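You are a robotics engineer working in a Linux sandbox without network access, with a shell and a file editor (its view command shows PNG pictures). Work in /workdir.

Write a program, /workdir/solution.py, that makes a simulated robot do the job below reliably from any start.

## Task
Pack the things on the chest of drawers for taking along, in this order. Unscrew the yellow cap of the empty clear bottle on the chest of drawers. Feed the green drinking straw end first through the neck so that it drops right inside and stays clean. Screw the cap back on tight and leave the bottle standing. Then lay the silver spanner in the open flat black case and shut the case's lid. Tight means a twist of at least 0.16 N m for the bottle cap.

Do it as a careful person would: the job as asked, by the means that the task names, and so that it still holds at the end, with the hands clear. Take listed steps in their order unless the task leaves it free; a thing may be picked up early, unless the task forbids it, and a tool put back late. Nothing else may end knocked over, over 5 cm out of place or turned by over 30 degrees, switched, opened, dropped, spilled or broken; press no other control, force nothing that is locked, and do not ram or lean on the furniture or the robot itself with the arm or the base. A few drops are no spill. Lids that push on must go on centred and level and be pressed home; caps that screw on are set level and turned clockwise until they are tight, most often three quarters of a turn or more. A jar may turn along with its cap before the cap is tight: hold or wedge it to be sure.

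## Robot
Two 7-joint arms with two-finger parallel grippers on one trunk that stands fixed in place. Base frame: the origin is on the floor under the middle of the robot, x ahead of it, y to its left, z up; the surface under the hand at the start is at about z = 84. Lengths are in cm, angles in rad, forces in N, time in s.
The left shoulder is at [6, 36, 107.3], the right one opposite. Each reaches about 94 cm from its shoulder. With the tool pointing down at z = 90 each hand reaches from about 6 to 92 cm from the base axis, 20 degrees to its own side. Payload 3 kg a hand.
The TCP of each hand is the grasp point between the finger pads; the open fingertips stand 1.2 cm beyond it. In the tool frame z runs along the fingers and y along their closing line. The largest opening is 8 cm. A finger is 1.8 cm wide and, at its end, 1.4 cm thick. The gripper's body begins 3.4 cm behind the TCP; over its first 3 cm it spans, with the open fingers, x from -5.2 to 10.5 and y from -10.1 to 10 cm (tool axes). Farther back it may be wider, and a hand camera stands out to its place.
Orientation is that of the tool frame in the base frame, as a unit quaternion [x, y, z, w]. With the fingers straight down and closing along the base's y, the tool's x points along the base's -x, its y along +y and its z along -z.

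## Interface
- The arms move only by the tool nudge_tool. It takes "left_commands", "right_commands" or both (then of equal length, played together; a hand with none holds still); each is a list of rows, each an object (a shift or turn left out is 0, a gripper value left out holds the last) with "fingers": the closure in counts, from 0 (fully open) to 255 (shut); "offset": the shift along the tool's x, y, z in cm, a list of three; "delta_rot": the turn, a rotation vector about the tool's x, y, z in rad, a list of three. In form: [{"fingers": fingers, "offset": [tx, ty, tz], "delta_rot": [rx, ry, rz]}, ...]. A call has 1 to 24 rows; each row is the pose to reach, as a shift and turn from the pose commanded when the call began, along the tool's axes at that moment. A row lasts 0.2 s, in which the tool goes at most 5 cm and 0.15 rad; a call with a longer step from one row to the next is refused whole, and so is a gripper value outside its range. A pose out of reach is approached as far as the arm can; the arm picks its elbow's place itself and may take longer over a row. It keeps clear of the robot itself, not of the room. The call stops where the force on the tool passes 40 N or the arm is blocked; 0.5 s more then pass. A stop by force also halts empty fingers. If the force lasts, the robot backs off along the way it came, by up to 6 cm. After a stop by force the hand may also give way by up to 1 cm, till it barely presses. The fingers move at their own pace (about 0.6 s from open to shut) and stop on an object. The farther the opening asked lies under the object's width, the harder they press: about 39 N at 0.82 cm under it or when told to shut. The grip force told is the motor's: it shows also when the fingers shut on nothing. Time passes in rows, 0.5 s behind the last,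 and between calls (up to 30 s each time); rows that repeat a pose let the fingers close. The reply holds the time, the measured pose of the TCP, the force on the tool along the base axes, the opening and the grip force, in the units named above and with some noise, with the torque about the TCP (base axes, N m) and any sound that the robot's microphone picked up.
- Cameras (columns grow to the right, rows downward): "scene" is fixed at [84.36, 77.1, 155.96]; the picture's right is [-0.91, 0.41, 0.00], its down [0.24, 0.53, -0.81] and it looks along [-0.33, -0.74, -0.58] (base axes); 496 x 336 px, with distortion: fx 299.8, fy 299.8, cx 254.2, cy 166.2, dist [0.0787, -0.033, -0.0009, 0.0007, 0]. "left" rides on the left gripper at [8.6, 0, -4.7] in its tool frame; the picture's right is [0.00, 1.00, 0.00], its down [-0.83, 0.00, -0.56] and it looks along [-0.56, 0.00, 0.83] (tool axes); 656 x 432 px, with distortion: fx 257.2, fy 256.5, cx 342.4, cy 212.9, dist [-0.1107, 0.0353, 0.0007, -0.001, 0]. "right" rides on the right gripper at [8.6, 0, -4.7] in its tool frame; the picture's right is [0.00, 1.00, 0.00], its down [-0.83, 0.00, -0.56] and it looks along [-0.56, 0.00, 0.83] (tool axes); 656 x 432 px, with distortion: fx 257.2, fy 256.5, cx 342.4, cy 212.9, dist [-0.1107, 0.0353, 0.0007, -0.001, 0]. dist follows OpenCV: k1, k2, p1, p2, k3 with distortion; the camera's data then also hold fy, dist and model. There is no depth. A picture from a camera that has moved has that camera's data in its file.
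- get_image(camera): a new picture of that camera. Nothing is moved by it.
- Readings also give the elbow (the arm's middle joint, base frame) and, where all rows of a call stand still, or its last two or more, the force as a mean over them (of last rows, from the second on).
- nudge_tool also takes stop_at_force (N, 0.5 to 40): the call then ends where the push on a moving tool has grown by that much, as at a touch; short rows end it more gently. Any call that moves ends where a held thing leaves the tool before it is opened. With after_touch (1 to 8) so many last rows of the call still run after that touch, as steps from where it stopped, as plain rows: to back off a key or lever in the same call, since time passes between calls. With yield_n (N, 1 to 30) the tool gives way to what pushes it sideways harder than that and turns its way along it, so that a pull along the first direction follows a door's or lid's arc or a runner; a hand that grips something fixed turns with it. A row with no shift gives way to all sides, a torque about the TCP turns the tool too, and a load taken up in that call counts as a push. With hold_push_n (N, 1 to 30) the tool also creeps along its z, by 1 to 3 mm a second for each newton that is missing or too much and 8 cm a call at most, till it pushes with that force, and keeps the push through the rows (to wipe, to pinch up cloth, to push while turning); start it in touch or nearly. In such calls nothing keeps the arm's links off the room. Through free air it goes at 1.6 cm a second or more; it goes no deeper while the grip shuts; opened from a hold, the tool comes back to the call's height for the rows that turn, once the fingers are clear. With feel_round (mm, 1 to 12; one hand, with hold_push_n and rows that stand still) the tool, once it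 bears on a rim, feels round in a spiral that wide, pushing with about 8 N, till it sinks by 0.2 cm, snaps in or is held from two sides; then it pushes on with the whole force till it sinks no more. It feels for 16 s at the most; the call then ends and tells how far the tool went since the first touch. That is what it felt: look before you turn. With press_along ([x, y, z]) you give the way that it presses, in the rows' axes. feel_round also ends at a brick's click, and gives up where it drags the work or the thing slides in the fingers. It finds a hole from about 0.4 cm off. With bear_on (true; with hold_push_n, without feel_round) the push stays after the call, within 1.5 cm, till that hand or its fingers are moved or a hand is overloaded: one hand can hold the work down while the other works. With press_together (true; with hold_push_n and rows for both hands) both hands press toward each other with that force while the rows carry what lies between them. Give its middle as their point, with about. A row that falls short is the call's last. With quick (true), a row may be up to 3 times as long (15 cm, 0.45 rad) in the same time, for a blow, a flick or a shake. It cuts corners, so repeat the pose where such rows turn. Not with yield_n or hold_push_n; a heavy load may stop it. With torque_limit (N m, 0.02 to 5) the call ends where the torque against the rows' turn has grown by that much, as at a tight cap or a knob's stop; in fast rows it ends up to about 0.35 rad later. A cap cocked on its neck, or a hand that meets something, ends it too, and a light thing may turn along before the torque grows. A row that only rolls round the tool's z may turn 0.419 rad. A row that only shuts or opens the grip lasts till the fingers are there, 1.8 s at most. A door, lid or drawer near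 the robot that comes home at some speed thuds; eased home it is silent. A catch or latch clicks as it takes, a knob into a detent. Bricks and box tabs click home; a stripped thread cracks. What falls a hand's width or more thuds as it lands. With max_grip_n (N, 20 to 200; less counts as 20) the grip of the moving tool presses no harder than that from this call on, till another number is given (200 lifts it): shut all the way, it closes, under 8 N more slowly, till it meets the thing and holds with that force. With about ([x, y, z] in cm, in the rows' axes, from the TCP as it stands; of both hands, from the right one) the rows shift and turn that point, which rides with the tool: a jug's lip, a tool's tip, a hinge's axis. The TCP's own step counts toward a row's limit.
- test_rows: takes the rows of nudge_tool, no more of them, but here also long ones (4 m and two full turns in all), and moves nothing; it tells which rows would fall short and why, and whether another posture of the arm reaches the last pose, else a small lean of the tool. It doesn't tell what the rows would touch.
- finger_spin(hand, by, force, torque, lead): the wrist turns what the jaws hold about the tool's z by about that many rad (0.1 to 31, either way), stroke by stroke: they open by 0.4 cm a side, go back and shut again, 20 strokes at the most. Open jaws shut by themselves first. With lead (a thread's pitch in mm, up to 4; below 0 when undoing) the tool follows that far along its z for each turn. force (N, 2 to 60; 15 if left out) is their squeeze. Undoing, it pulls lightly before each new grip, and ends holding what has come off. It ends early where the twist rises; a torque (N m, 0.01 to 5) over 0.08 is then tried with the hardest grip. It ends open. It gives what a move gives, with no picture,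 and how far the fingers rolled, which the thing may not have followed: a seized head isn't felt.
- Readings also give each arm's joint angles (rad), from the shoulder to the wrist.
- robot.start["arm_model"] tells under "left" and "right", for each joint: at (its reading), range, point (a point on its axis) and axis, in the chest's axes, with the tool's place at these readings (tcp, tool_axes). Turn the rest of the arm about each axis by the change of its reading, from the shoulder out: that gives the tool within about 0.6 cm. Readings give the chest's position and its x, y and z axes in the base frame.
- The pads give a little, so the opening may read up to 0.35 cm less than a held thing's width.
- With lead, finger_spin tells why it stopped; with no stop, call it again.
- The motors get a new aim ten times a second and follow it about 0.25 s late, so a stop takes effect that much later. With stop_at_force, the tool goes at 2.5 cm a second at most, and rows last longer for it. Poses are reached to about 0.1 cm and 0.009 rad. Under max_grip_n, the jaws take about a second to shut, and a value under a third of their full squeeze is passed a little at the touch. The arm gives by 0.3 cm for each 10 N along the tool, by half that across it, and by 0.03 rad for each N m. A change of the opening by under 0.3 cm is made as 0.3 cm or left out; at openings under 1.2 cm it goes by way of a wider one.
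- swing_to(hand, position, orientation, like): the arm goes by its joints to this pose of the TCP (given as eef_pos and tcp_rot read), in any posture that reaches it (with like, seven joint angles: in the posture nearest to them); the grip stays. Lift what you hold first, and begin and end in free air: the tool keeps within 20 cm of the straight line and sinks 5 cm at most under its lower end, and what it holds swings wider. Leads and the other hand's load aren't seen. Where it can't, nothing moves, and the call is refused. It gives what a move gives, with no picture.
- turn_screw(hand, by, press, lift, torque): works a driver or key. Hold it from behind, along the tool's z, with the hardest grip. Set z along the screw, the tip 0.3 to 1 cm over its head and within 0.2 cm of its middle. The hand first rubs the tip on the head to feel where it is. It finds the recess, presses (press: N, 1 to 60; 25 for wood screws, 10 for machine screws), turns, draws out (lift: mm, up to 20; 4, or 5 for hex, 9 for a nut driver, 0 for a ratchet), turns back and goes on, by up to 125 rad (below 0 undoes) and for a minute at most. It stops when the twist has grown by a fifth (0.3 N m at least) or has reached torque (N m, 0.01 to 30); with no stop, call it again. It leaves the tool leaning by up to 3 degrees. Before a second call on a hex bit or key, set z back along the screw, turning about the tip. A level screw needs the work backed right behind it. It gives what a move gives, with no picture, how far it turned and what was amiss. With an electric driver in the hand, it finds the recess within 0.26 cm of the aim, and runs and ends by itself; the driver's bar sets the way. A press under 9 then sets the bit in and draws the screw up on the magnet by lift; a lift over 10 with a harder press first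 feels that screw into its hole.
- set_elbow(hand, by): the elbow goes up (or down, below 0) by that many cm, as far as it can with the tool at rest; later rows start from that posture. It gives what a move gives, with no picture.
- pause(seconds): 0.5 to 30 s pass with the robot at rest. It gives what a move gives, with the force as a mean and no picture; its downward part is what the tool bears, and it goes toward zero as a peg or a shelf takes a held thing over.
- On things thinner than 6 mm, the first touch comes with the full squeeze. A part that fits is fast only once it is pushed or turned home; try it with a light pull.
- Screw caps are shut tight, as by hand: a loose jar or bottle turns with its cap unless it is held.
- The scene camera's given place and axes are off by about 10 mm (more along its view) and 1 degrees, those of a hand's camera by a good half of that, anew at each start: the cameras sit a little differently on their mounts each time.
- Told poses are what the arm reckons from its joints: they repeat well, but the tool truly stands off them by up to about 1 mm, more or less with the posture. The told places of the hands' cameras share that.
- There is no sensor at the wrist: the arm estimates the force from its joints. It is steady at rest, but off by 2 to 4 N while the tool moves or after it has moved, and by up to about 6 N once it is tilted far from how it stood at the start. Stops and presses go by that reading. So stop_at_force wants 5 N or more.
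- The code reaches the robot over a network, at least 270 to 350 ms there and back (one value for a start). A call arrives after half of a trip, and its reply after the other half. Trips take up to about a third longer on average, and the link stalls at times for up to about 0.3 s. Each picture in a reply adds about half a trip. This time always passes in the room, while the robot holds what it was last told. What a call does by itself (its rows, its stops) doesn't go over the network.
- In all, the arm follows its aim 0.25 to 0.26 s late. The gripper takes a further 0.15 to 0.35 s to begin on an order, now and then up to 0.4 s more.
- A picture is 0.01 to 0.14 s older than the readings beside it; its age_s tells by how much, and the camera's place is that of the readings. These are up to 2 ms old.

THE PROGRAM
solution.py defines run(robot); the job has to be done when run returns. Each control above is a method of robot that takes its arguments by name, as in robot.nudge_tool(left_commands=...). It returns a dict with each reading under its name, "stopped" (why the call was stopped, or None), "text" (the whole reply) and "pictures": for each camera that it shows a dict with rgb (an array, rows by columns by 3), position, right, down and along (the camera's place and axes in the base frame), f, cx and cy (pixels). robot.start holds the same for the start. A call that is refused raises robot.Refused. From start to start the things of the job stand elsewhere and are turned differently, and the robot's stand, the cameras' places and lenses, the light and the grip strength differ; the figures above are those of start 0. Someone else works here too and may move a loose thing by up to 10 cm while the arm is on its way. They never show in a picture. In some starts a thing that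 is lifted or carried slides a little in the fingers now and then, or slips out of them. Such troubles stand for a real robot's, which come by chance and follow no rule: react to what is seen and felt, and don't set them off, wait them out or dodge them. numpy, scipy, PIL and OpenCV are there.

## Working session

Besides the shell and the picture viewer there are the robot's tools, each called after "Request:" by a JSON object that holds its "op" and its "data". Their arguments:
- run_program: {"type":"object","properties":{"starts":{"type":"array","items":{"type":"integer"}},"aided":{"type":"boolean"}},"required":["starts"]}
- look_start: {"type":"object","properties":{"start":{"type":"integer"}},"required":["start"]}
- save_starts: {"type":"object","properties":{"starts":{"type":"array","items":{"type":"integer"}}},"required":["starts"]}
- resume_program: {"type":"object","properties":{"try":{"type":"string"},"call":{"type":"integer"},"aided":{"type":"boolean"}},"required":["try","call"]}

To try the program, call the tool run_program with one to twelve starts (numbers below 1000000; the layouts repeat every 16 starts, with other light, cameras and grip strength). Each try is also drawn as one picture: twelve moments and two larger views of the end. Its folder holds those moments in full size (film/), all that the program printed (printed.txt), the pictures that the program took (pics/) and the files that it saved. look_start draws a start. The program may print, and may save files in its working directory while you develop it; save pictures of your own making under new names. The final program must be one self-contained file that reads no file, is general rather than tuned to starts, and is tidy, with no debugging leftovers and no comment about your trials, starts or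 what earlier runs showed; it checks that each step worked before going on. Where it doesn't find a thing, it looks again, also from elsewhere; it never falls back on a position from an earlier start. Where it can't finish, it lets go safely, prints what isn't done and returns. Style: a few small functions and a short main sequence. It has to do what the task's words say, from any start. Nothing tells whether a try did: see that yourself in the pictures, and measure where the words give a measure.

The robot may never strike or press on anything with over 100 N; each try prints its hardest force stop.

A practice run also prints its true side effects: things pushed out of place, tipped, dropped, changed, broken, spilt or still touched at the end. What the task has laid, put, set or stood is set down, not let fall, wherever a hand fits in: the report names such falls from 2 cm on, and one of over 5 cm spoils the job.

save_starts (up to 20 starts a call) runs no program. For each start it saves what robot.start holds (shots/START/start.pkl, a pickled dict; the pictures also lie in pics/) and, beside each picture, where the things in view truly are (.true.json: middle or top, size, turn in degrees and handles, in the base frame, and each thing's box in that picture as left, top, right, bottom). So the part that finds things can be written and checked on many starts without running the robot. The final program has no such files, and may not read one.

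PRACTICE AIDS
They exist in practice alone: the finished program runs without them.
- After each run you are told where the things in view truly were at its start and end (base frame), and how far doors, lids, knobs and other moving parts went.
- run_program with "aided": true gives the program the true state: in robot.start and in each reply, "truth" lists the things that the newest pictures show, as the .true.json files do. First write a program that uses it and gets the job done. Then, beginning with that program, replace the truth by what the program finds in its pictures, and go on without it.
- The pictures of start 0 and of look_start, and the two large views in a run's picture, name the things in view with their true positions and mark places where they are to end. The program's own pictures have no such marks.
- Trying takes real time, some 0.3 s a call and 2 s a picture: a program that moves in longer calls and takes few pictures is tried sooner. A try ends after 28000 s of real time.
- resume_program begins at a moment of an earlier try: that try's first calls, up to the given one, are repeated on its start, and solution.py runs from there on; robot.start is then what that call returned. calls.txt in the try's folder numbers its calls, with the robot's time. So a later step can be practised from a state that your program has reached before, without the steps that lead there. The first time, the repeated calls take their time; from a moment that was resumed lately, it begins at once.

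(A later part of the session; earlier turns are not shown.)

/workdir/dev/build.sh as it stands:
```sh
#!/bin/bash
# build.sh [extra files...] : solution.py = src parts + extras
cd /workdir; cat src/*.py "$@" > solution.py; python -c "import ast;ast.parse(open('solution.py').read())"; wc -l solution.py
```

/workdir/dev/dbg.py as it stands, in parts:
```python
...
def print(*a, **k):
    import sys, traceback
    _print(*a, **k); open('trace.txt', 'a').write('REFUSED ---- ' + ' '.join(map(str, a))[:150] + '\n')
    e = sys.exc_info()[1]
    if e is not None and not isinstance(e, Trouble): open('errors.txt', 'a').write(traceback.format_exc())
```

Request:
{"op": "run_program", "data": {"starts": [139,140,141,142,143,144,145,146,147,148,149,150]}}

```text
start 139: the program ran to its end; ended at 386 s after 185 calls; force stops 0; side effects: none; picture: runs/061_start139/film.png
truly, at the start (base frame, cm): empty bottle middle [63.2, 9.5, 95.2], turned 119.0 degrees; drinking straw middle [77.6, 21.0, 84.3], turned 135.0 degrees; spare bottle top [63.2, 9.5, 84.4], turned 119.0 degrees; spanner middle [46.0, -6.4, 84.3], turned 61.0 degrees; tool case top [71.9, -13.6, 84.4], turned 91.0 degrees; tool case lid middle [61.6, -13.8, 92.8], turned to 115.0 degrees (shut 0.0, open 115.0); bottle cap middle [63.2, 9.5, 106.0], turned 119.0 degrees
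truly, at the end (base frame, cm): empty bottle middle [63.2, 9.7, 95.2], turned 111.0 degrees; drinking straw middle [63.0, 9.7, 95.1], turned 124.0 degrees; spare bottle top [63.2, 9.7, 84.4], turned 111.0 degrees; spanner middle [72.3, -13.5, 84.7], turned 90.0 degrees; tool case top [71.9, -13.6, 84.4], turned 91.0 degrees; tool case lid middle [72.0, -13.6, 88.6], turned to -0.0 degrees (shut 0.0, open 115.0); tool case middle [71.9, -13.6, 85.7], turned 91.0 degrees; desk fan plug middle [98.8, -5.5, 104.0], turned -135.0 degrees; bottle cap middle [63.2, 9.7, 106.0], turned 113.0 degrees; desk fan cord middle [101.4, 0.9, 87.8]; top chest drawer middle [73.9, 11.0, 71.4], slid to 0.0 (shut 0.0, open 34.3); desk fan middle [98.7, 20.2, 103.9], turned -125.0 degrees; desk fan vanes middle [95.3, 22.6, 110.5], turned to 0.0 degrees (shut 0.0, open 180.0); desk fan speed dial middle [92.9, 24.2, 88.7], turned to 0.0 degrees (shut 0.0, open 120.0)
truly, parts that move: tool case lid turns from 0 (shut) to 115 (open) degrees: 115 at the start, -0 to 115 on the way, -0 at the end; desk fan vanes turns from 0 (shut) to 180 (open) degrees: 0 at the start, 0 to 0 on the way, 0 at the end; top chest drawer slides from 0 (shut) to 343 (open) mm: 0 at the start, 0 to 0 on the way, 0 at the end; desk fan speed dial turns from 0 (shut) to 120 (open) degrees: 0 at the start, 0 to 0 on the way, 0 at the end; second chest drawer slides from 0 (shut) to 343 (open) mm: 0 at the start, 0 to 0 on the way, 0 at the end
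Done.

start 140: the program ran to its end; ended at 389 s after 182 calls; force stops 0; side effects: none; picture: runs/061_start140/film.png
truly, at the start (base frame, cm): empty bottle middle [73.4, -1.7, 95.2], turned -28.0 degrees; drinking straw middle [81.1, 17.5, 84.3], turned 135.0 degrees; spare bottle top [73.4, -1.7, 84.4], turned -28.0 degrees; spanner middle [55.4, -6.2, 84.3], turned 14.0 degrees; tool case top [65.8, -14.8, 84.4], turned -135.0 degrees; tool case lid middle [73.1, -22.2, 92.8], turned to 115.0 degrees (shut 0.0, open 115.0); bottle cap middle [73.4, -1.7, 106.0], turned -28.0 degrees
truly, at the end (base frame, cm): empty bottle middle [73.4, -1.6, 95.2], turned -32.0 degrees; drinking straw middle [73.4, -1.7, 95.1], turned 124.0 degrees; spare bottle top [73.4, -1.6, 84.4], turned -32.0 degrees; spanner middle [64.7, -13.6, 84.7], turned 45.0 degrees; tool case top [65.7, -14.7, 84.4], turned -135.0 degrees; tool case lid middle [65.6, -14.7, 88.6], turned to -0.0 degrees (shut 0.0, open 115.0); bottle cap middle [73.4, -1.6, 106.0], turned -45.0 degrees; tool case middle [65.7, -14.7, 85.7], turned -135.0 degrees; top chest drawer middle [77.4, 7.4, 71.4], slid to 0.0 (shut 0.0, open 34.3); desk fan plug middle [102.3, -9.0, 104.0], turned -135.0 degrees
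truly, parts that move: tool case lid turns from 0 (shut) to 115 (open) degrees: 115 at the start, -0 to 115 on the way, -0 at the end; desk fan vanes turns from 0 (shut) to 180 (open) degrees: 0 at the start, 0 to 0 on the way, 0 at the end; top chest drawer slides from 0 (shut) to 343 (open) mm: 0 at the start, 0 to 0 on the way, 0 at the end; desk fan speed dial turns from 0 (shut) to 120 (open) degrees: 0 at the start, 0 to 0 on the way, 0 at the end; second chest drawer slides from 0 (shut) to 343 (open) mm: 0 at the start, 0 to 0 on the way, 0 at the end
Done.

start 141: the program ran to its end; ended at 422 s after 194 calls; force stops 0; side effects: none; picture: runs/061_start141/film.png
truly, at the start (base frame, cm): empty bottle middle [82.0, -7.1, 95.2], turned -55.0 degrees; drinking straw middle [81.1, 17.5, 84.3], turned 135.0 degrees; spare bottle top [82.0, -7.1, 84.4], turned -55.0 degrees; spanner middle [65.3, -3.9, 84.3], turned -74.0 degrees; tool case top [63.3, -25.5, 84.4], turned 155.0 degrees; tool case lid middle [59.0, -34.9, 92.8], turned to 115.0 degrees (shut 0.0, open 115.0)
truly, at the end (base frame, cm): empty bottle middle [81.8, -7.1, 95.2], turned -57.0 degrees; drinking straw middle [82.0, -7.0, 95.1], turned 144.0 degrees; spare bottle top [81.8, -7.1, 84.4], turned -57.0 degrees; tool case top [63.3, -25.5, 84.4], turned 155.0 degrees; tool case lid middle [63.3, -25.5, 88.6], turned to -0.0 degrees (shut 0.0, open 115.0); tool case middle [63.3, -25.5, 85.7], turned 155.0 degrees; bottle cap middle [81.8, -7.1, 106.0], turned 154.0 degrees; desk fan plug middle [102.3, -9.0, 104.0], turned -135.0 degrees; top chest drawer middle [77.4, 7.4, 71.4], slid to 0.0 (shut 0.0, open 34.3)
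truly, parts that move: tool case lid turns from 0 (shut) to 115 (open) degrees: 115 at the start, -0 to 115 on the way, -0 at the end; desk fan vanes turns from 0 (shut) to 180 (open) degrees: 0 at the start, 0 to 0 on the way, 0 at the end; top chest drawer slides from 0 (shut) to 343 (open) mm: 0 at the start, 0 to 0 on the way, 0 at the end; desk fan speed dial turns from 0 (shut) to 120 (open) degrees: 0 at the start, 0 to 0 on the way, 0 at the end; second chest drawer slides from 0 (shut) to 343 (open) mm: 0 at the start, 0 to 0 on the way, 0 at the end
lay_spanner: stopped in row 6 (right hand): the held thing left the tool; the commanded pose is now the measured one
Done.

start 142: the program ran to its end; ended at 392 s after 181 calls; force stops 0; side effects: none; picture: runs/061_start142/film.png
truly, at the start (base frame, cm): empty bottle middle [81.1, 11.9, 95.2], turned -22.0 degrees; drinking straw middle [77.6, 28.1, 84.3], turned 135.0 degrees; spare bottle top [81.1, 11.9, 84.4], turned -22.0 degrees; spanner middle [59.9, 16.3, 84.3], turned -88.0 degrees; tool case top [68.9, -4.0, 84.4], turned 166.0 degrees; tool case lid middle [66.4, -14.0, 92.8], turned to 115.0 degrees (shut 0.0, open 115.0)
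truly, at the end (base frame, cm): empty bottle middle [81.0, 12.0, 95.2], turned -23.0 degrees; drinking straw middle [81.2, 12.1, 95.1], turned 157.0 degrees; spare bottle top [81.0, 12.0, 84.4], turned -23.0 degrees; tool case top [68.9, -3.9, 84.4], turned 166.0 degrees; tool case lid middle [68.9, -3.9, 88.6], turned to -0.0 degrees (shut 0.0, open 115.0); bottle cap middle [81.0, 12.0, 106.0], turned -23.0 degrees; tool case middle [68.9, -3.9, 85.7], turned 166.0 degrees; desk fan plug middle [98.8, 1.6, 104.0], turned -135.0 degrees; desk fan cord middle [101.4, 7.9, 87.8]; top chest drawer middle [73.9, 18.0, 71.4], slid to 0.0 (shut 0.0, open 34.3); desk fan vanes middle [95.3, 29.7, 110.5], turned to 0.0 degrees (shut 0.0, open 180.0); desk fan middle [98.7, 27.3, 103.9], turned -125.0 degrees; desk fan speed dial middle [92.9, 31.3, 88.7], turned to 0.0 degrees (shut 0.0, open 120.0)
truly, parts that move: tool case lid turns from 0 (shut) to 115 (open) degrees: 115 at the start, -0 to 115 on the way, -0 at the end; desk fan vanes turns from 0 (shut) to 180 (open) degrees: 0 at the start, 0 to 0 on the way, 0 at the end; top chest drawer slides from 0 (shut) to 343 (open) mm: 0 at the start, 0 to 0 on the way, 0 at the end; desk fan speed dial turns from 0 (shut) to 120 (open) degrees: 0 at the start, 0 to 0 on the way, 0 at the end; second chest drawer slides from 0 (shut) to 343 (open) mm: 0 at the start, 0 to 0 on the way, 0 at the end
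Done.

start 143: the program ran to its end; ended at 425 s after 186 calls; force stops 0; side effects: none; picture: runs/061_start143/film.png
truly, at the start (base frame, cm): empty bottle middle [70.4, 9.8, 95.2], turned 35.0 degrees; drinking straw middle [74.0, 24.5, 84.3], turned 135.0 degrees; spare bottle top [70.4, 9.8, 84.4], turned 35.0 degrees; spanner middle [43.6, 4.7, 84.3], turned -104.0 degrees; tool case top [57.1, -15.1, 84.4], turned 122.0 degrees; tool case lid middle [48.4, -20.6, 92.8], turned to 115.0 degrees (shut 0.0, open 115.0); bottle cap middle [70.4, 9.8, 106.0], turned 35.0 degrees
truly, at the end (base frame, cm): empty bottle middle [70.5, 9.9, 95.2], turned 36.0 degrees; drinking straw middle [70.2, 9.6, 95.1], turned 162.0 degrees; spanner middle [59.0, -14.5, 84.7], turned -60.0 degrees; tool case top [57.2, -15.1, 84.4], turned 122.0 degrees; tool case lid middle [57.2, -15.1, 88.6], turned to -0.0 degrees (shut 0.0, open 115.0); tool case middle [57.2, -15.1, 85.7], turned 122.0 degrees; bottle cap middle [70.5, 9.9, 106.0], turned -135.0 degrees; desk fan plug middle [95.3, -1.9, 104.0], turned -135.0 degrees; top chest drawer middle [70.3, 14.5, 71.4], slid to 0.0 (shut 0.0, open 34.3); desk fan cord middle [97.8, 4.4, 87.8]
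truly, parts that move: tool case lid turns from 0 (shut) to 115 (open) degrees: 115 at the start, -0 to 115 on the way, -0 at the end; desk fan vanes turns from 0 (shut) to 180 (open) degrees: 0 at the start, 0 to 0 on the way, 0 at the end; top chest drawer slides from 0 (shut) to 343 (open) mm: 0 at the start, 0 to 0 on the way, 0 at the end; desk fan speed dial turns from 0 (shut) to 120 (open) degrees: 0 at the start, 0 to 0 on the way, 0 at the end
Done.

start 144: the program ran to its end; ended at 343 s after 149 calls; force stops 0; side effects: none; picture: runs/061_start144/film.png
truly, at the start (base frame, cm): empty bottle middle [65.0, 5.4, 95.2], turned 145.0 degrees; drinking straw middle [74.0, 24.5, 84.3], turned 135.0 degrees; spare bottle top [65.0, 5.4, 84.4], turned 145.0 degrees; spanner middle [58.5, 18.2, 84.3], turned 62.0 degrees; tool case top [56.5, -10.4, 84.4], turned -119.0 degrees; tool case lid middle [65.6, -15.4, 92.8], turned to 115.0 degrees (shut 0.0, open 115.0); bottle cap middle [65.0, 5.4, 106.0], turned 145.0 degrees; desk fan vanes middle [91.7, 26.1, 110.5], turned to 0.0 degrees (shut 0.0, open 180.0)
truly, at the end (base frame, cm): empty bottle middle [65.3, 5.6, 95.2], turned 143.0 degrees; drinking straw middle [64.9, 5.5, 95.1], turned 173.0 degrees; spare bottle top [65.3, 5.6, 84.4], turned 143.0 degrees; tool case top [56.6, -10.4, 84.4], turned -119.0 degrees; tool case lid middle [56.5, -10.3, 88.6], turned to -0.0 degrees (shut 0.0, open 115.0); tool case middle [56.6, -10.4, 85.7], turned -119.0 degrees; bottle cap middle [65.3, 5.6, 106.0], turned -37.0 degrees; top chest drawer middle [70.3, 14.5, 71.4], slid to 0.0 (shut 0.0, open 34.3); desk fan plug middle [95.3, -1.9, 104.0], turned -135.0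 degrees
truly, parts that move: tool case lid turns from 0 (shut) to 115 (open) degrees: 115 at the start, -0 to 115 on the way, -0 at the end; desk fan vanes turns from 0 (shut) to 180 (open) degrees: 0 at the start, 0 to 0 on the way, 0 at the end; top chest drawer slides from 0 (shut) to 343 (open) mm: 0 at the start, 0 to 0 on the way, 0 at the end; desk fan speed dial turns from 0 (shut) to 120 (open) degrees: 0 at the start, 0 to 0 on the way, 0 at the end; second chest drawer slides from 0 (shut) to 343 (open) mm: 0 at the start, 0 to 0 on the way, 0 at the end
Done.

start 145: the program ran to its end; ended at 414 s after 185 calls; force stops 0; side effects: none; picture: runs/061_start145/film.png
truly, at the start (base frame, cm): empty bottle middle [83.2, -7.7, 95.2], turned -27.0 degrees; drinking straw middle [77.6, 21.0, 84.3], turned 135.0 degrees; spare bottle top [83.2, -7.7, 84.4], turned -27.0 degrees; spanner middle [41.7, -4.8, 84.3], turned -120.0 degrees; tool case top [58.3, -17.0, 84.4], turned -40.0 degrees; tool case lid middle [65.0, -9.1, 92.8], turned to 115.0 degrees (shut 0.0, open 115.0)
truly, at the end (base frame, cm): empty bottle middle [83.5, -7.6, 95.2], turned -33.0 degrees; drinking straw middle [83.9, -7.4, 95.1], turned 142.0 degrees; spare bottle top [83.5, -7.6, 84.4], turned -33.0 degrees; spanner middle [57.2, -17.9, 84.7], turned 143.0 degrees; tool case lid middle [58.3, -17.1, 88.6], turned to -0.0 degrees (shut 0.0, open 115.0); tool case middle [58.3, -17.1, 85.7], turned -40.0 degrees; bottle cap middle [83.5, -7.6, 106.0], turned 124.0 degrees
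truly, parts that move: tool case lid turns from 0 (shut) to 115 (open) degrees: 115 at the start, -0 to 115 on the way, -0 at the end; desk fan vanes turns from 0 (shut) to 180 (open) degrees: 0 at the start, 0 to 0 on the way, 0 at the end; top chest drawer slides from 0 (shut) to 343 (open) mm: 0 at the start, 0 to 0 on the way, 0 at the end; desk fan speed dial turns from 0 (shut) to 120 (open) degrees: 0 at the start, 0 to 0 on the way, 0 at the end; second chest drawer slides from 0 (shut) to 343 (open) mm: 0 at the start, 0 to 0 on the way, 0 at the end
lay_spanner: stopped in row 4 (right hand): the held thing left the tool; the commanded pose is now the measured one
Done.

start 146: the program ran to its end; ended at 346 s after 154 calls; force stops 0; side effects: none; picture: runs/061_start146/film.png
truly, at the start (base frame, cm): empty bottle middle [74.8, -8.8, 95.2], turned 48.0 degrees; drinking straw middle [81.1, 17.5, 84.3], turned 135.0 degrees; spare bottle top [74.8, -8.8, 84.4], turned 48.0 degrees; spanner middle [56.7, -1.0, 84.3], turned 127.0 degrees; tool case top [62.8, -23.9, 84.4], turned 147.0 degrees; tool case lid middle [57.2, -32.6, 92.8], turned to 115.0 degrees (shut 0.0, open 115.0); bottle cap middle [74.8, -8.8, 106.0], turned 48.0 degrees
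truly, at the end (base frame, cm): empty bottle middle [74.9, -8.7, 95.2], turned 50.0 degrees; drinking straw middle [75.0, -8.6, 95.1], turned 166.0 degrees; spare bottle top [74.9, -8.7, 84.4], turned 50.0 degrees; tool case top [62.8, -23.9, 84.4], turned 147.0 degrees; tool case lid middle [62.8, -23.8, 88.6], turned to -0.0 degrees (shut 0.0, open 115.0); bottle cap middle [74.9, -8.7, 106.0], turned -85.0 degrees; tool case middle [62.8, -23.9, 85.7], turned 147.0 degrees; desk fan plug middle [102.3, -9.0, 104.0], turned -135.0 degrees; top chest drawer middle [77.4, 7.4, 71.4], slid to 0.0 (shut 0.0, open 34.3)
truly, parts that move: tool case lid turns from 0 (shut) to 115 (open) degrees: 115 at the start, -0 to 115 on the way, -0 at the end; desk fan vanes turns from 0 (shut) to 180 (open) degrees: 0 at the start, 0 to 0 on the way, 0 at the end; top chest drawer slides from 0 (shut) to 343 (open) mm: 0 at the start, 0 to 0 on the way, 0 at the end; desk fan speed dial turns from 0 (shut) to 120 (open) degrees: 0 at the start, 0 to 0 on the way, 0 at the end; second chest drawer slides from 0 (shut) to 343 (open) mm: 0 at the start, 0 to 0 on the way, 0 at the end
Done.

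start 147: the program ran to its end; ended at 380 s after 176 calls; force stops 0; side effects: none; picture: runs/061_start147/film.png
truly, at the start (base frame, cm): empty bottle middle [58.3, 11.4, 95.2], turned -76.0 degrees; drinking straw middle [77.6, 21.0, 84.3], turned 135.0 degrees; spare bottle top [58.3, 11.4, 84.4], turned -76.0 degrees; spanner middle [44.3, -4.1, 84.3], turned -121.0 degrees; tool case top [67.8, -9.7, 84.4], turned 36.0 degrees; tool case lid middle [61.8, -1.3, 92.8], turned to 115.0 degrees (shut 0.0, open 115.0); bottle cap middle [58.3, 11.4, 106.0], turned -76.0 degrees
truly, at the end (base frame, cm): empty bottle middle [58.4, 11.7, 95.2], turned -75.0 degrees; drinking straw middle [58.5, 11.9, 95.1], turned 176.0 degrees; spare bottle top [58.4, 11.7, 84.4], turned -75.0 degrees; spanner middle [69.7, -10.6, 84.7], turned -143.0 degrees; tool case lid middle [68.0, -9.9, 88.6], turned to -0.0 degrees (shut 0.0, open 115.0); tool case middle [67.9, -9.8, 85.7], turned 36.0 degrees; bottle cap middle [58.4, 11.7, 106.0], turned 106.0 degrees; desk fan plug middle [98.8, -5.5, 104.0], turned -135.0 degrees; desk fan cord middle [101.4, 0.9, 87.8]; top chest drawer middle [73.9, 11.0, 71.4], slid to 0.0 (shut 0.0, open 34.3); desk fan middle [98.7, 20.2, 103.9], turned -125.0 degrees; desk fan vanes middle [95.3, 22.6, 110.5], turned to 0.0 degrees (shut 0.0, open 180.0)
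truly, parts that move: tool case lid turns from 0 (shut) to 115 (open) degrees: 115 at the start, -0 to 115 on the way, -0 at the end; desk fan vanes turns from 0 (shut) to 180 (open) degrees: 0 at the start, 0 to 0 on the way, 0 at the end; top chest drawer slides from 0 (shut) to 343 (open) mm: 0 at the start, 0 to 0 on the way, 0 at the end; desk fan speed dial turns from 0 (shut) to 120 (open) degrees: 0 at the start, 0 to 0 on the way, 0 at the end; second chest drawer slides from 0 (shut) to 343 (open) mm: 0 at the start, 0 to 0 on the way, 0 at the end
Done.

start 148: the program ran to its end; ended at 397 s after 182 calls; force stops 0; side effects: none; picture: runs/061_start148/film.png
truly, at the start (base frame, cm): empty bottle middle [69.3, 3.0, 95.2], turned 24.0 degrees; drinking straw middle [77.6, 21.0, 84.3], turned 135.0 degrees; spare bottle top [69.3, 3.0, 84.4], turned 24.0 degrees; spanner middle [55.2, -2.3, 84.3], turned 41.0 degrees; tool case top [65.5, -15.2, 84.4], turned -55.0 degrees; tool case lid middle [74.0, -9.2, 92.8], turned to 115.0 degrees (shut 0.0, open 115.0); bottle cap middle [69.3, 3.0, 106.0], turned 24.0 degrees
truly, at the end (base frame, cm): empty bottle middle [69.1, 3.3, 95.2], turned 25.0 degrees; drinking straw middle [69.1, 3.4, 95.1], turned 163.0 degrees; spare bottle top [69.1, 3.3, 84.4], turned 25.0 degrees; tool case lid middle [65.7, -15.4, 88.6], turned to -0.0 degrees (shut 0.0, open 115.0); tool case middle [65.8, -15.4, 85.7], turned -57.0 degrees; bottle cap middle [69.1, 3.3, 106.0], turned -169.0 degrees; desk fan plug middle [98.8, -5.5, 104.0], turned -135.0 degrees; top chest drawer middle [73.9, 11.0, 71.4], slid to 0.0 (shut 0.0, open 34.3)
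truly, parts that move: tool case lid turns from 0 (shut) to 115 (open) degrees: 115 at the start, -0 to 115 on the way, -0 at the end; desk fan vanes turns from 0 (shut) to 180 (open) degrees: 0 at the start, 0 to 0 on the way, 0 at the end; top chest drawer slides from 0 (shut) to 343 (open) mm: 0 at the start, 0 to 0 on the way, 0 at the end; desk fan speed dial turns from 0 (shut) to 120 (open) degrees: 0 at the start, 0 to 0 on the way, 0 at the end; second chest drawer slides from 0 (shut) to 343 (open) mm: 0 at the start, 0 to 0 on the way, 0 at the end
Done.

start 149: the program ran to its end; ended at 391 s after 177 calls; force stops 0; side effects: none; picture: runs/061_start149/film.png
truly, at the start (base frame, cm): empty bottle middle [70.6, 0.2, 95.2], turned 111.0 degrees; drinking straw middle [74.0, 24.5, 84.3], turned 135.0 degrees; spare bottle top [70.6, 0.2, 84.4], turned 111.0 degrees; spanner middle [54.9, 4.3, 84.3], turned 67.0 degrees; tool case top [60.0, -18.6, 84.4], turned 16.0 degrees; tool case lid middle [57.1, -8.7, 92.8], turned to 115.0 degrees (shut 0.0, open 115.0); bottle cap middle [70.6, 0.2, 106.0], turned 111.0 degrees
truly, at the end (base frame, cm): empty bottle middle [71.5, -0.9, 95.2], turned 114.0 degrees; drinking straw middle [71.7, -1.1, 95.1], turned -160.0 degrees; spare bottle top [71.5, -0.9, 84.4], turned 114.0 degrees; tool case top [60.1, -18.5, 84.4], turned 16.0 degrees; tool case lid middle [60.1, -18.6, 88.6], turned to -0.0 degrees (shut 0.0, open 115.0); tool case middle [60.1, -18.5, 85.7], turned 16.0 degrees; bottle cap middle [71.5, -0.9, 106.0], turned -60.0 degrees; desk fan plug middle [95.3, -1.9, 104.0], turned -135.0 degrees
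truly, parts that move: tool case lid turns from 0 (shut) to 115 (open) degrees: 115 at the start, -0 to 115 on the way, -0 at the end; desk fan vanes turns from 0 (shut) to 180 (open) degrees: 0 at the start, 0 to 0 on the way, 0 at the end; top chest drawer slides from 0 (shut) to 343 (open) mm: 0 at the start, 0 to 0 on the way, 0 at the end; desk fan speed dial turns from 0 (shut) to 120 (open) degrees: 0 at the start, 0 to 0 on the way, 0 at the end; second chest drawer slides from 0 (shut) to 343 (open) mm: 0 at the start, 0 to 0 on the way, 0 at the end
lay_spanner: stopped in row 4 (right hand): the held thing left the tool; the commanded pose is now the measured one
Done.

start 150: the program ran to its end; ended at 419 s after 187 calls; force stops 0; side effects: none; picture: runs/061_start150/film.png
truly, at the start (base frame, cm): empty bottle middle [63.6, 16.3, 95.2], turned 95.0 degrees; drinking straw middle [77.6, 21.0, 84.3], turned 135.0 degrees; spare bottle top [63.6, 16.3, 84.4], turned 95.0 degrees; spanner middle [55.2, 1.3, 84.3], turned 65.0 degrees; tool case top [64.9, -19.9, 84.4], turned 73.0 degrees; tool case lid middle [55.0, -16.9, 92.8], turned to 115.0 degrees (shut 0.0, open 115.0); bottle cap middle [63.6, 16.3, 106.0], turned 95.0 degrees; desk fan vanes middle [95.3, 22.6, 110.5], turned to 0.0 degrees (shut 0.0, open 180.0)
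truly, at the end (base frame, cm): empty bottle middle [63.8, 16.4, 95.2], turned 90.0 degrees; drinking straw middle [64.0, 16.3, 95.1], turned 152.0 degrees; tool case top [64.9, -19.9, 84.4], turned 73.0 degrees; tool case lid middle [65.0, -20.0, 88.6], turned to -0.0 degrees (shut 0.0, open 115.0); tool case middle [64.9, -19.9, 85.7], turned 73.0 degrees; desk fan plug middle [98.8, -5.5, 104.0], turned -135.0 degrees; bottle cap middle [63.8, 16.4, 106.0], turned -76.0 degrees; desk fan cord middle [101.4, 0.9, 87.8]
truly, parts that move: tool case lid turns from 0 (shut) to 115 (open) degrees: 115 at the start, -0 to 115 on the way, -0 at the end; desk fan vanes turns from 0 (shut) to 180 (open) degrees: 0 at the start, 0 to 0 on the way, 0 at the end; top chest drawer slides from 0 (shut) to 343 (open) mm: 0 at the start, 0 to 0 on the way, 0 at the end; desk fan speed dial turns from 0 (shut) to 120 (open) degrees: 0 at the start, 0 to 0 on the way, 0 at the end; second chest drawer slides from 0 (shut) to 343 (open) mm: 0 at the start, 0 to 0 on the way, 0 at the end
lay_spanner: stopped in row 2 (right hand): the held thing left the tool; the commanded pose is now the measured one
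Done.
```

```bash
cd /workdir/runs; for s in 141 145 149 150; do echo == $s; grep -n -B7 -A3 -i "left the\|stopped in" 061_start$s/calls.txt | cut -c1-200 | head -14; done; tail -75 061_start141/calls.txt | head -40 | cut -c1-140; ls 061_start141; grep -l "left the tool" 0[345]*/printed.txt | while read f; do echo $f $(grep "left the tool" $f | cut -c1-50); done
```

```text
== 141
== 145
== 149
== 150
118 289.4 s swing_to
119 290.4 s nudge_tool
120 290.8 s get_image
121 292.5 s nudge_tool
122 292.8 s get_image
123 294.3 s nudge_tool
124 296.9 s nudge_tool
125 302.5 s nudge_tool
126 305.3 s nudge_tool
127 307.1 s nudge_tool
128 308.9 s nudge_tool
129 309.2 s get_image
130 312.7 s swing_to
131 313.0 s get_image
132 316.9 s swing_to
133 318.4 s nudge_tool
134 318.7 s get_image
135 320.9 s nudge_tool
136 321.2 s get_image
137 323.9 s nudge_tool
138 325.3 s nudge_tool
139 327.4 s nudge_tool
140 328.9 s nudge_tool
141 333.1 s swing_to
142 333.4 s get_image
143 336.8 s swing_to
144 337.1 s get_image
145 339.4 s swing_to
146 339.7 s get_image
147 344.5 s swing_to
148 344.8 s get_image
149 349.0 s swing_to
150 350.0 s nudge_tool
151 350.3 s get_image
152 352.5 s nudge_tool
153 352.8 s get_image
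154 355.5 s nudge_tool
155 356.9 s nudge_tool
156 358.9 s nudge_tool
157 361.1 s swing_to
calls.txt
film
film.png
pics
printed.txt
solution.py
035_start54/printed.txt lay_spanner: stopped in row 6 (right hand): the he
037_start61/printed.txt lay_spanner: stopped in row 6 (right hand): the he
037_start62/printed.txt lay_spanner: stopped in row 6 (right hand): the he
037_start75/printed.txt lay_spanner: stopped (right hand): the held thing
048_start22/printed.txt lay_spanner: stopped (right hand): the held thing
048_start30/printed.txt lay_spanner: stopped in row 6 (right hand): the he lay_spanner: stopped in row 6 (right hand): the he
049_start97/printed.txt lay_spanner: stopped in row 6 (right hand): the he lay_spanner: stopped in row 4 (right hand): the he lay_spanner: stopped in row 5 (right hand): the he
049_start98/printed.txt lay_spanner: stopped in row 6 (right hand): the he
051_start112/printed.txt feed_straw: stopped (right hand): the held thing l
054_start6/printed.txt lay_spanner: stopped (right hand): the held thing
056_start6/printed.txt lay_spanner: stopped in row 6 (right hand): the he
056_start9/printed.txt <run_path>.Trouble: stopped in row 4 (right hand):
```

```bash
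cd /workdir; cp solution.py dev/clean_061.py; dev/build.sh dev/dbg.py; cat dev/tr.sh; for r in 049_start98 049_start97 056_start6; do grep -B4 -A1 "left the tool" runs/$r/trace.txt | head -6 | cut -c1-190; echo; done; for s in 141 145 149 150; do python - <<E
L=[l.split() for l in open('/workdir/runs/061_start$s/calls.txt') if l[0].isdigit()]
print($s,' '.join((f"{b[0]}:" if i%10==0 else '')+f"{b[3][0]}{float(b[1])-float(a[1]):.1f}" if b[3][0]!='g' else 'P' for i,(a,b) in enumerate(zip(L[95:150],L[96:]))))
E
done
```

```text
1835 solution.py
#!/bin/bash
# tr.sh RUN from to : compact trace
awk -v a=$2 -v b=$3 '$1=="REFUSED"{if(p)print substr($0,1,90);next} {p=($1>=a&&$1<=b)} p' /workdir/runs/$1/trace.txt | sed -e 's/<attempt//; s/<attemp\b//; s/, the commanded.*//; s/; the commanded pose.*//' -e "s/{'camera': '[a-z]*'} //; s/'//g; s/stopped in row/row/; s/the force on the tool changed by as much as was asked/FORCE/; s/, /,/g" | sed -E "s/(move|swing|picture|grip|lift|travel)<(picture<|travel<|lift<)?/\1</; s/\{max_grip_n: 200\} //" | cut -c1-${4:-190}
127 t301.0 picture<picture<look_again<approach<lay_spanner<attempt R {'camera': 'right'} [63.45, -23.18, 90.39] F[-0.3, 1.5, -0.7] w0.94 g34.3  pic40
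128 t302.9 move<approach<lay_spanner<attempt R  [63.31, -23.09, 89.8] F[0.5, -0.5, 0.2] w0.94 g34.1 
129 t302.9 picture<picture<look_again<approach<lay_spanner<attempt R {'camera': 'right'} [63.31, -23.09, 89.8] F[0.5, -0.5, 0.2] w0.94 g34.1  pic41
130 t304.9 move<lay_spanner<attempt R  [63.47, -23.08, 87.06] F[-0.3, 0.3, 1.7] w0.94 g33.8 
131 t307.1 move<lift<touch<lay_spanner<attempt R {'stop_at_force': 5} [63.47, -23.03, 86.07] F[-0.2, 0.8, 1.8] w0.0 g26.8 {'stopped': 'stopped in row 6 (right hand): the held thing left the 
REFUSED ---- lay_spanner: stopped in row 6 (right hand): the held thing left the tool; the commanded pose is now the measured one

158 t353.9 move<approach<pick_spanner<lay_spanner<attempt R  [49.56, -7.13, 89.4] F[-0.5, 0.2, 2.7] w2.29 g0.1 
159 t353.9 picture<picture<look_again<approach<pick_spanner<lay_spanner R {'camera': 'right'} [49.56, -7.13, 89.4] F[-0.5, 0.2, 2.7] w2.29 g0.1  pic54
160 t357.0 move<pick_spanner<lay_spanner<attempt R  [49.44, -7.11, 85.32] F[-0.7, -0.2, 1.0] w2.29 g0.2 
161 t358.4 grip<pick_spanner<lay_spanner<attempt R {'max_grip_n': 200} [49.44, -7.12, 85.32] F[-0.5, -0.3, 0.7] w0.96 g31.9 
162 t360.4 move<take_rod<pick_spanner<lay_spanner<attempt R  [49.53, -7.22, 93.34] F[-0.1, -1.3, -1.2] w0.0 g25.2 {'stopped': 'stopped in row 6 (right hand): the held thing left the tool; th
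REFUSED ---- lay_spanner: stopped in row 6 (right hand): the held thing left the tool; the commanded pose is now the measured one

22 t39.5 move<approach<pick_spanner<lay_spanner<attempt R  [55.12, 1.22, 97.32] F[0.1, -2.5, 1.7] w2.34 g0.0 
23 t41.1 move<approach<pick_spanner<lay_spanner<attempt R  [55.04, 1.23, 89.3] F[1.2, 1.2, 1.5] w2.34 g0.1 
24 t43.3 move<pick_spanner<lay_spanner<attempt R  [55.11, 1.15, 85.36] F[0.6, -2.0, 2.4] w2.34 g0.0 
25 t44.7 grip<pick_spanner<lay_spanner<attempt R {'max_grip_n': 200} [55.11, 1.15, 85.37] F[-1.6, -2.4, 3.1] w0.97 g37.0 
26 t46.7 move<take_rod<pick_spanner<lay_spanner<attempt R  [55.14, 1.22, 93.3] F[-0.5, -0.6, 0.3] w0.0 g26.7 {'stopped': 'stopped in row 6 (right hand): the held thing left the tool; the com
REFUSED ---- lay_spanner: stopped in row 6 (right hand): the held thing left the tool; the commanded pose is now the measured one

141 P n1.7 P n1.7 n1.9 s2.3 n1.0 P n1.3 P 107:n1.5 n2.4 f37.6 n1.4 n2.8 n1.4 n2.1 P P s2.8 117:s2.7 s1.5 n1.0 P n1.7 P n1.5 n2.6 n5.6 n2.8 127:n1.8 n1.8 P s3.5 P s3.9 n1.5 P n2.2 P 137:n2.7 n1.4 n2.1 n1.5 s4.2 P s3.4 P s2.3 P 147:s4.8 P s4.2 n1.0 P
145 P P s6.3 n1.6 P n1.8 P n1.8 n2.2 s2.3 107:n1.0 P n1.6 P n1.5 n1.9 n4.9 f38.5 n1.5 n2.8 117:n1.4 n2.1 P P s3.8 s2.0 n1.0 P n1.7 P 127:n1.5 n3.1 n5.2 n3.2 n1.7 n1.8 P s2.9 P s3.3 137:n1.6 P n2.2 P n2.8 n1.4 n2.2 s3.3 s1.6 s1.4 147:n1.1 P n1.5 P n1.6
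149 97:n2.8 n1.4 n2.9 P P s3.2 P s3.8 P s2.7 P s2.2 n1.1 s1.8 s2.4 s2.2 s3.0 P s3.1 n1.6 P n2.2 P n2.9 n1.4 n1.5 n1.5 s3.1 P s3.5 P s2.3 P s4.4 P s3.6 n1.1 P n2.9 P 137:n2.8 n1.4 n2.1 s2.7 s1.6 s2.1 n1.8 P n1.5 P 147:n1.9 n2.3 n1.1 n1.8 n2.0
150 97:s3.0 s2.6 s2.5 n1.6 P n1.7 P n1.8 n2.3 s2.6 107:n1.0 P n1.6 P n1.6 n2.9 f36.5 n1.5 n3.1 n1.5 117:n2.1 P P s2.7 s1.9 s2.1 s1.9 n1.1 P n1.8 P n1.5 n2.2 n3.8 n2.9 n1.6 n2.0 P s3.1 P 137:s3.5 n2.3 P n2.2 P n2.8 n1.3 n2.1 s3.0 s1.7 147:s1.6 n1.1 P n1.6 P
```

Request:
{"op": "run_program", "data": {"starts": [145,150,149], "aided": true}}

```text
start 145: the program ran to its end; ended at 413 s after 191 calls; force stops 0; side effects: none; picture: runs/062_start145/film.png
truly, at the start (base frame, cm): empty bottle middle [83.2, -7.7, 95.2], turned -27.0 degrees; drinking straw middle [77.6, 21.0, 84.3], turned 135.0 degrees; spare bottle top [83.2, -7.7, 84.4], turned -27.0 degrees; spanner middle [41.7, -4.8, 84.3], turned -120.0 degrees; tool case top [58.3, -17.0, 84.4], turned -40.0 degrees; tool case lid middle [65.0, -9.1, 92.8], turned to 115.0 degrees (shut 0.0, open 115.0)
truly, at the end (base frame, cm): empty bottle middle [83.0, -8.2, 95.2], turned -32.0 degrees; drinking straw middle [83.1, -7.6, 95.1], turned 123.0 degrees; spare bottle top [83.0, -8.2, 84.4], turned -32.0 degrees; spanner middle [57.9, -18.7, 84.7], turned 142.0 degrees; tool case lid middle [58.3, -17.1, 88.6], turned to -0.0 degrees (shut 0.0, open 115.0); tool case middle [58.4, -17.0, 85.7], turned -40.0 degrees; bottle cap middle [83.0, -8.2, 106.0], turned -59.0 degrees
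truly, parts that move: tool case lid turns from 0 (shut) to 115 (open) degrees: 115 at the start, -0 to 115 on the way, -0 at the end; desk fan vanes turns from 0 (shut) to 180 (open) degrees: 0 at the start, 0 to 0 on the way, 0 at the end; top chest drawer slides from 0 (shut) to 343 (open) mm: 0 at the start, 0 to 0 on the way, 0 at the end; desk fan speed dial turns from 0 (shut) to 120 (open) degrees: 0 at the start, 0 to 0 on the way, 0 at the end; second chest drawer slides from 0 (shut) to 343 (open) mm: 0 at the start, 0 to 0 on the way, 0 at the end
lay_spanner: the spanner has moved
Done.

start 150: the program ran to its end; ended at 411 s after 184 calls; force stops 0; side effects: none; picture: runs/062_start150/film.png
truly, at the start (base frame, cm): empty bottle middle [63.6, 16.3, 95.2], turned 95.0 degrees; drinking straw middle [77.6, 21.0, 84.3], turned 135.0 degrees; spare bottle top [63.6, 16.3, 84.4], turned 95.0 degrees; spanner middle [55.2, 1.3, 84.3], turned 65.0 degrees; tool case top [64.9, -19.9, 84.4], turned 73.0 degrees; tool case lid middle [55.0, -16.9, 92.8], turned to 115.0 degrees (shut 0.0, open 115.0); bottle cap middle [63.6, 16.3, 106.0], turned 95.0 degrees; desk fan vanes middle [95.3, 22.6, 110.5], turned to 0.0 degrees (shut 0.0, open 180.0)
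truly, at the end (base frame, cm): empty bottle middle [63.8, 16.2, 95.2], turned 85.0 degrees; drinking straw middle [63.7, 16.3, 95.1], turned 152.0 degrees; tool case top [65.0, -20.0, 84.4], turned 73.0 degrees; tool case lid middle [65.1, -20.0, 88.6], turned to -0.0 degrees (shut 0.0, open 115.0); tool case middle [65.0, -20.0, 85.7], turned 73.0 degrees; desk fan plug middle [98.8, -5.5, 104.0], turned -135.0 degrees; bottle cap middle [63.8, 16.2, 106.0], turned -85.0 degrees; desk fan cord middle [101.4, 0.9, 87.8]
truly, parts that move: tool case lid turns from 0 (shut) to 115 (open) degrees: 115 at the start, -0 to 115 on the way, -0 at the end; desk fan vanes turns from 0 (shut) to 180 (open) degrees: 0 at the start, 0 to 0 on the way, 0 at the end; top chest drawer slides from 0 (shut) to 343 (open) mm: 0 at the start, 0 to 0 on the way, 0 at the end; desk fan speed dial turns from 0 (shut) to 120 (open) degrees: 0 at the start, 0 to 0 on the way, 0 at the end; second chest drawer slides from 0 (shut) to 343 (open) mm: 0 at the start, 0 to 0 on the way, 0 at the end
Done.

start 149: the program ran to its end; ended at 346 s after 156 calls; force stops 0; side effects: none; picture: runs/062_start149/film.png
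truly, at the start (base frame, cm): empty bottle middle [70.6, 0.2, 95.2], turned 111.0 degrees; drinking straw middle [74.0, 24.5, 84.3], turned 135.0 degrees; spare bottle top [70.6, 0.2, 84.4], turned 111.0 degrees; spanner middle [54.9, 4.3, 84.3], turned 67.0 degrees; tool case top [60.0, -18.6, 84.4], turned 16.0 degrees; tool case lid middle [57.1, -8.7, 92.8], turned to 115.0 degrees (shut 0.0, open 115.0); bottle cap middle [70.6, 0.2, 106.0], turned 111.0 degrees
truly, at the end (base frame, cm): empty bottle middle [70.6, 0.2, 95.2], turned 112.0 degrees; drinking straw middle [71.2, 0.3, 95.1], turned 153.0 degrees; spare bottle top [70.6, 0.2, 84.4], turned 112.0 degrees; tool case top [60.2, -18.8, 84.4], turned 17.0 degrees; tool case lid middle [60.2, -18.8, 88.6], turned to -0.0 degrees (shut 0.0, open 115.0); tool case middle [60.2, -18.8, 85.7], turned 17.0 degrees; bottle cap middle [70.6, 0.2, 106.0], turned -67.0 degrees; desk fan plug middle [95.3, -1.9, 104.0], turned -135.0 degrees
truly, parts that move: tool case lid turns from 0 (shut) to 115 (open) degrees: 115 at the start, -0 to 115 on the way, -0 at the end; desk fan vanes turns from 0 (shut) to 180 (open) degrees: 0 at the start, 0 to 0 on the way, 0 at the end; top chest drawer slides from 0 (shut) to 343 (open) mm: 0 at the start, 0 to 0 on the way, 0 at the end; desk fan speed dial turns from 0 (shut) to 120 (open) degrees: 0 at the start, 0 to 0 on the way, 0 at the end; second chest drawer slides from 0 (shut) to 343 (open) mm: 0 at the start, 0 to 0 on the way, 0 at the end
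Done.
```

```bash
cd /workdir/runs; python - <<'E'
import cv2,glob,numpy as np,re
for s in (145,150):
    L=[l.split() for l in open(f'061_start{s}/calls.txt') if l[0].isdigit()]
    print(s,' '.join(f"{b[0]}:{b[3][0]}{float(b[1])-float(a[1]):.1f}" for a,b in zip(L[138:165],L[139:])))
    print([f.split('/')[-1] for f in sorted(glob.glob(f'061_start{s}/pics/*.png'))][-20:])
E
../dev/tr.sh 062_start150 138 160 150
```

```text
145 140:g0.3 141:n2.8 142:n1.4 143:n2.2 144:s3.3 145:s1.6 146:s1.4 147:n1.1 148:g0.3 149:n1.5 150:g0.4 151:n1.6 152:n1.3 153:n1.5 154:n2.1 155:s1.8 156:g0.4 157:s3.4 158:g0.3 159:s2.1 160:g0.4 161:s5.7 162:n1.6 163:g0.3 164:n1.7 165:g0.3 166:n2.7
['145_right.png', '146_left.png', '151_right.png', '153_right.png', '161_right.png', '163_right.png', '166_right.png', '168_right.png', '177_right.png', '179_right.png', '186_right.png', '188_right.png', '190_right.png', '193_right.png', '195_right.png', '202_right.png', '204_right.png', '206_right.png', '210_right.png', '212_right.png']
150 140:n2.2 141:g0.3 142:n2.8 143:n1.3 144:n2.1 145:s3.0 146:s1.7 147:s1.6 148:n1.1 149:g0.3 150:n1.6 151:g0.4 152:n1.6 153:n1.5 154:n2.1 155:s4.0 156:g0.3 157:s3.6 158:g0.5 159:s2.3 160:g0.3 161:s5.7 162:n1.6 163:g0.4 164:n1.9 165:g0.3 166:n2.7
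['145_right.png', '146_left.png', '153_right.png', '155_right.png', '163_right.png', '165_right.png', '168_right.png', '170_right.png', '179_right.png', '181_right.png', '187_right.png', '189_right.png', '191_right.png', '194_right.png', '197_right.png', '203_right.png', '205_right.png', '208_right.png', '213_right.png', '215_right.png']
138 t330.6 move<approach<pick_spanner<lay_spanner R  [55.01,1.17,97.34] F[-1.9,-0.9,-0.2] w2.29 g0.0 
139 t330.6 picture<look_again<approach<pick_spanner<lay_spanner R [55.01,1.17,97.34] F[-1.9,-0.9,-0.2] w2.29 g0.0  pic44
140 t333.2 move<approach<pick_spanner<lay_spanner R  [55.13,1.27,89.36] F[-2.6,-1.3,0.4] w2.29 g0.0 
141 t333.2 picture<look_again<approach<pick_spanner<lay_spanner R [55.13,1.27,89.36] F[-2.6,-1.3,0.4] w2.29 g0.0  pic45
142 t336.4 move<pick_spanner<lay_spanner R  [55.19,1.27,85.38] F[-1.6,-1.0,1.7] w2.29 g0.1 
143 t337.9 grip<pick_spanner<lay_spanner R [55.2,1.26,85.39] F[-1.5,-1.0,1.7] w0.97 g26.9 
144 t340.0 move<take_rod<pick_spanner<lay_spanner R  [55.19,1.27,93.28] F[-1.0,-0.4,-1.5] w0.97 g27.5 
145 t343.0 swing<approach<lay_spanner R  [60.49,3.26,103.55] F[-3.0,-1.4,-0.4] w0.97 g26.9  dq0.02
146 t345.1 swing<approach<lay_spanner R  [70.36,-3.34,100.91] F[-1.7,-1.6,0.5] w0.97 g27.1  dq0.01
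147 t346.9 swing<approach<lay_spanner R  [65.92,-19.62,90.38] F[-2.3,1.6,0.6] w0.97 g26.9  dq0.01
148 t348.7 move<approach<lay_spanner R  [66.01,-19.76,90.2] F[-1.7,1.5,0.4] w0.97 g26.9 
149 t348.7 picture<look_again<approach<lay_spanner R [66.01,-19.76,90.2] F[-1.7,1.5,0.4] w0.97 g26.9  pic46
150 t350.5 move<approach<lay_spanner R  [66.0,-19.47,89.91] F[-1.4,1.8,-0.4] w0.97 g27.1 
151 t350.5 picture<look_again<approach<lay_spanner R [66.0,-19.47,89.91] F[-1.4,1.8,-0.4] w0.97 g27.1  pic47
152 t352.6 move<lay_spanner R  [65.89,-19.67,87.08] F[-1.0,-1.0,1.3] w0.97 g26.8 
153 t355.1 move<touch<lay_spanner R {stop_at_force: 5} [65.98,-19.68,86.09] F[-1.6,-1.3,1.8] w0.97 g27.0 {stopped: "row 8 (right hand): FORCE
154 t356.2 move<lay_spanner R  [65.97,-19.69,86.5] F[-1.8,-1.4,0.0] w0.97 g27.4 
155 t357.7 grip<let_go<lay_spanner R [65.98,-19.69,86.51] F[-1.8,-1.3,0.5] w1.76 g0.2 
156 t359.8 move<withdraw<let_go<lay_spanner R  [67.78,-20.18,100.07] F[-0.9,-0.3,-0.4] w1.76 g0.0 
157 t359.8 picture<look_again<lay_spanner R [67.78,-20.18,100.07] F[-0.9,-0.3,-0.4] w1.76 g0.0  pic48
158 t365.4 swing<approach<lower_lid R  [50.05,-15.86,106.22] F[-1.6,-0.4,1.4] w1.76 g0.0  dq0.02
159 t367.0 move<approach<lower_lid R  [50.16,-15.8,106.2] F[-1.7,-0.2,0.8] w0.0 g21.3 
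160 t367.0 picture<look_again<approach<lower_lid R [50.16,-15.8,106.2] F[-1.7,-0.2,0.8] w0.0 g21.3  pic49
```

```bash
cd /workdir/runs; python - <<'E'
import cv2,numpy as np
rows=[np.hstack([cv2.resize(cv2.imread(f'061_start{s}/pics/{k}_right.png'),(492,324)) for k in ks]) for s,ks in ((145,(177,179,186)),(150,(179,181,187)))]
cv2.imwrite('../dev/s.png',np.uint8(255*(np.vstack(rows)/255)**.7))
E
```

```text
(no output)
```

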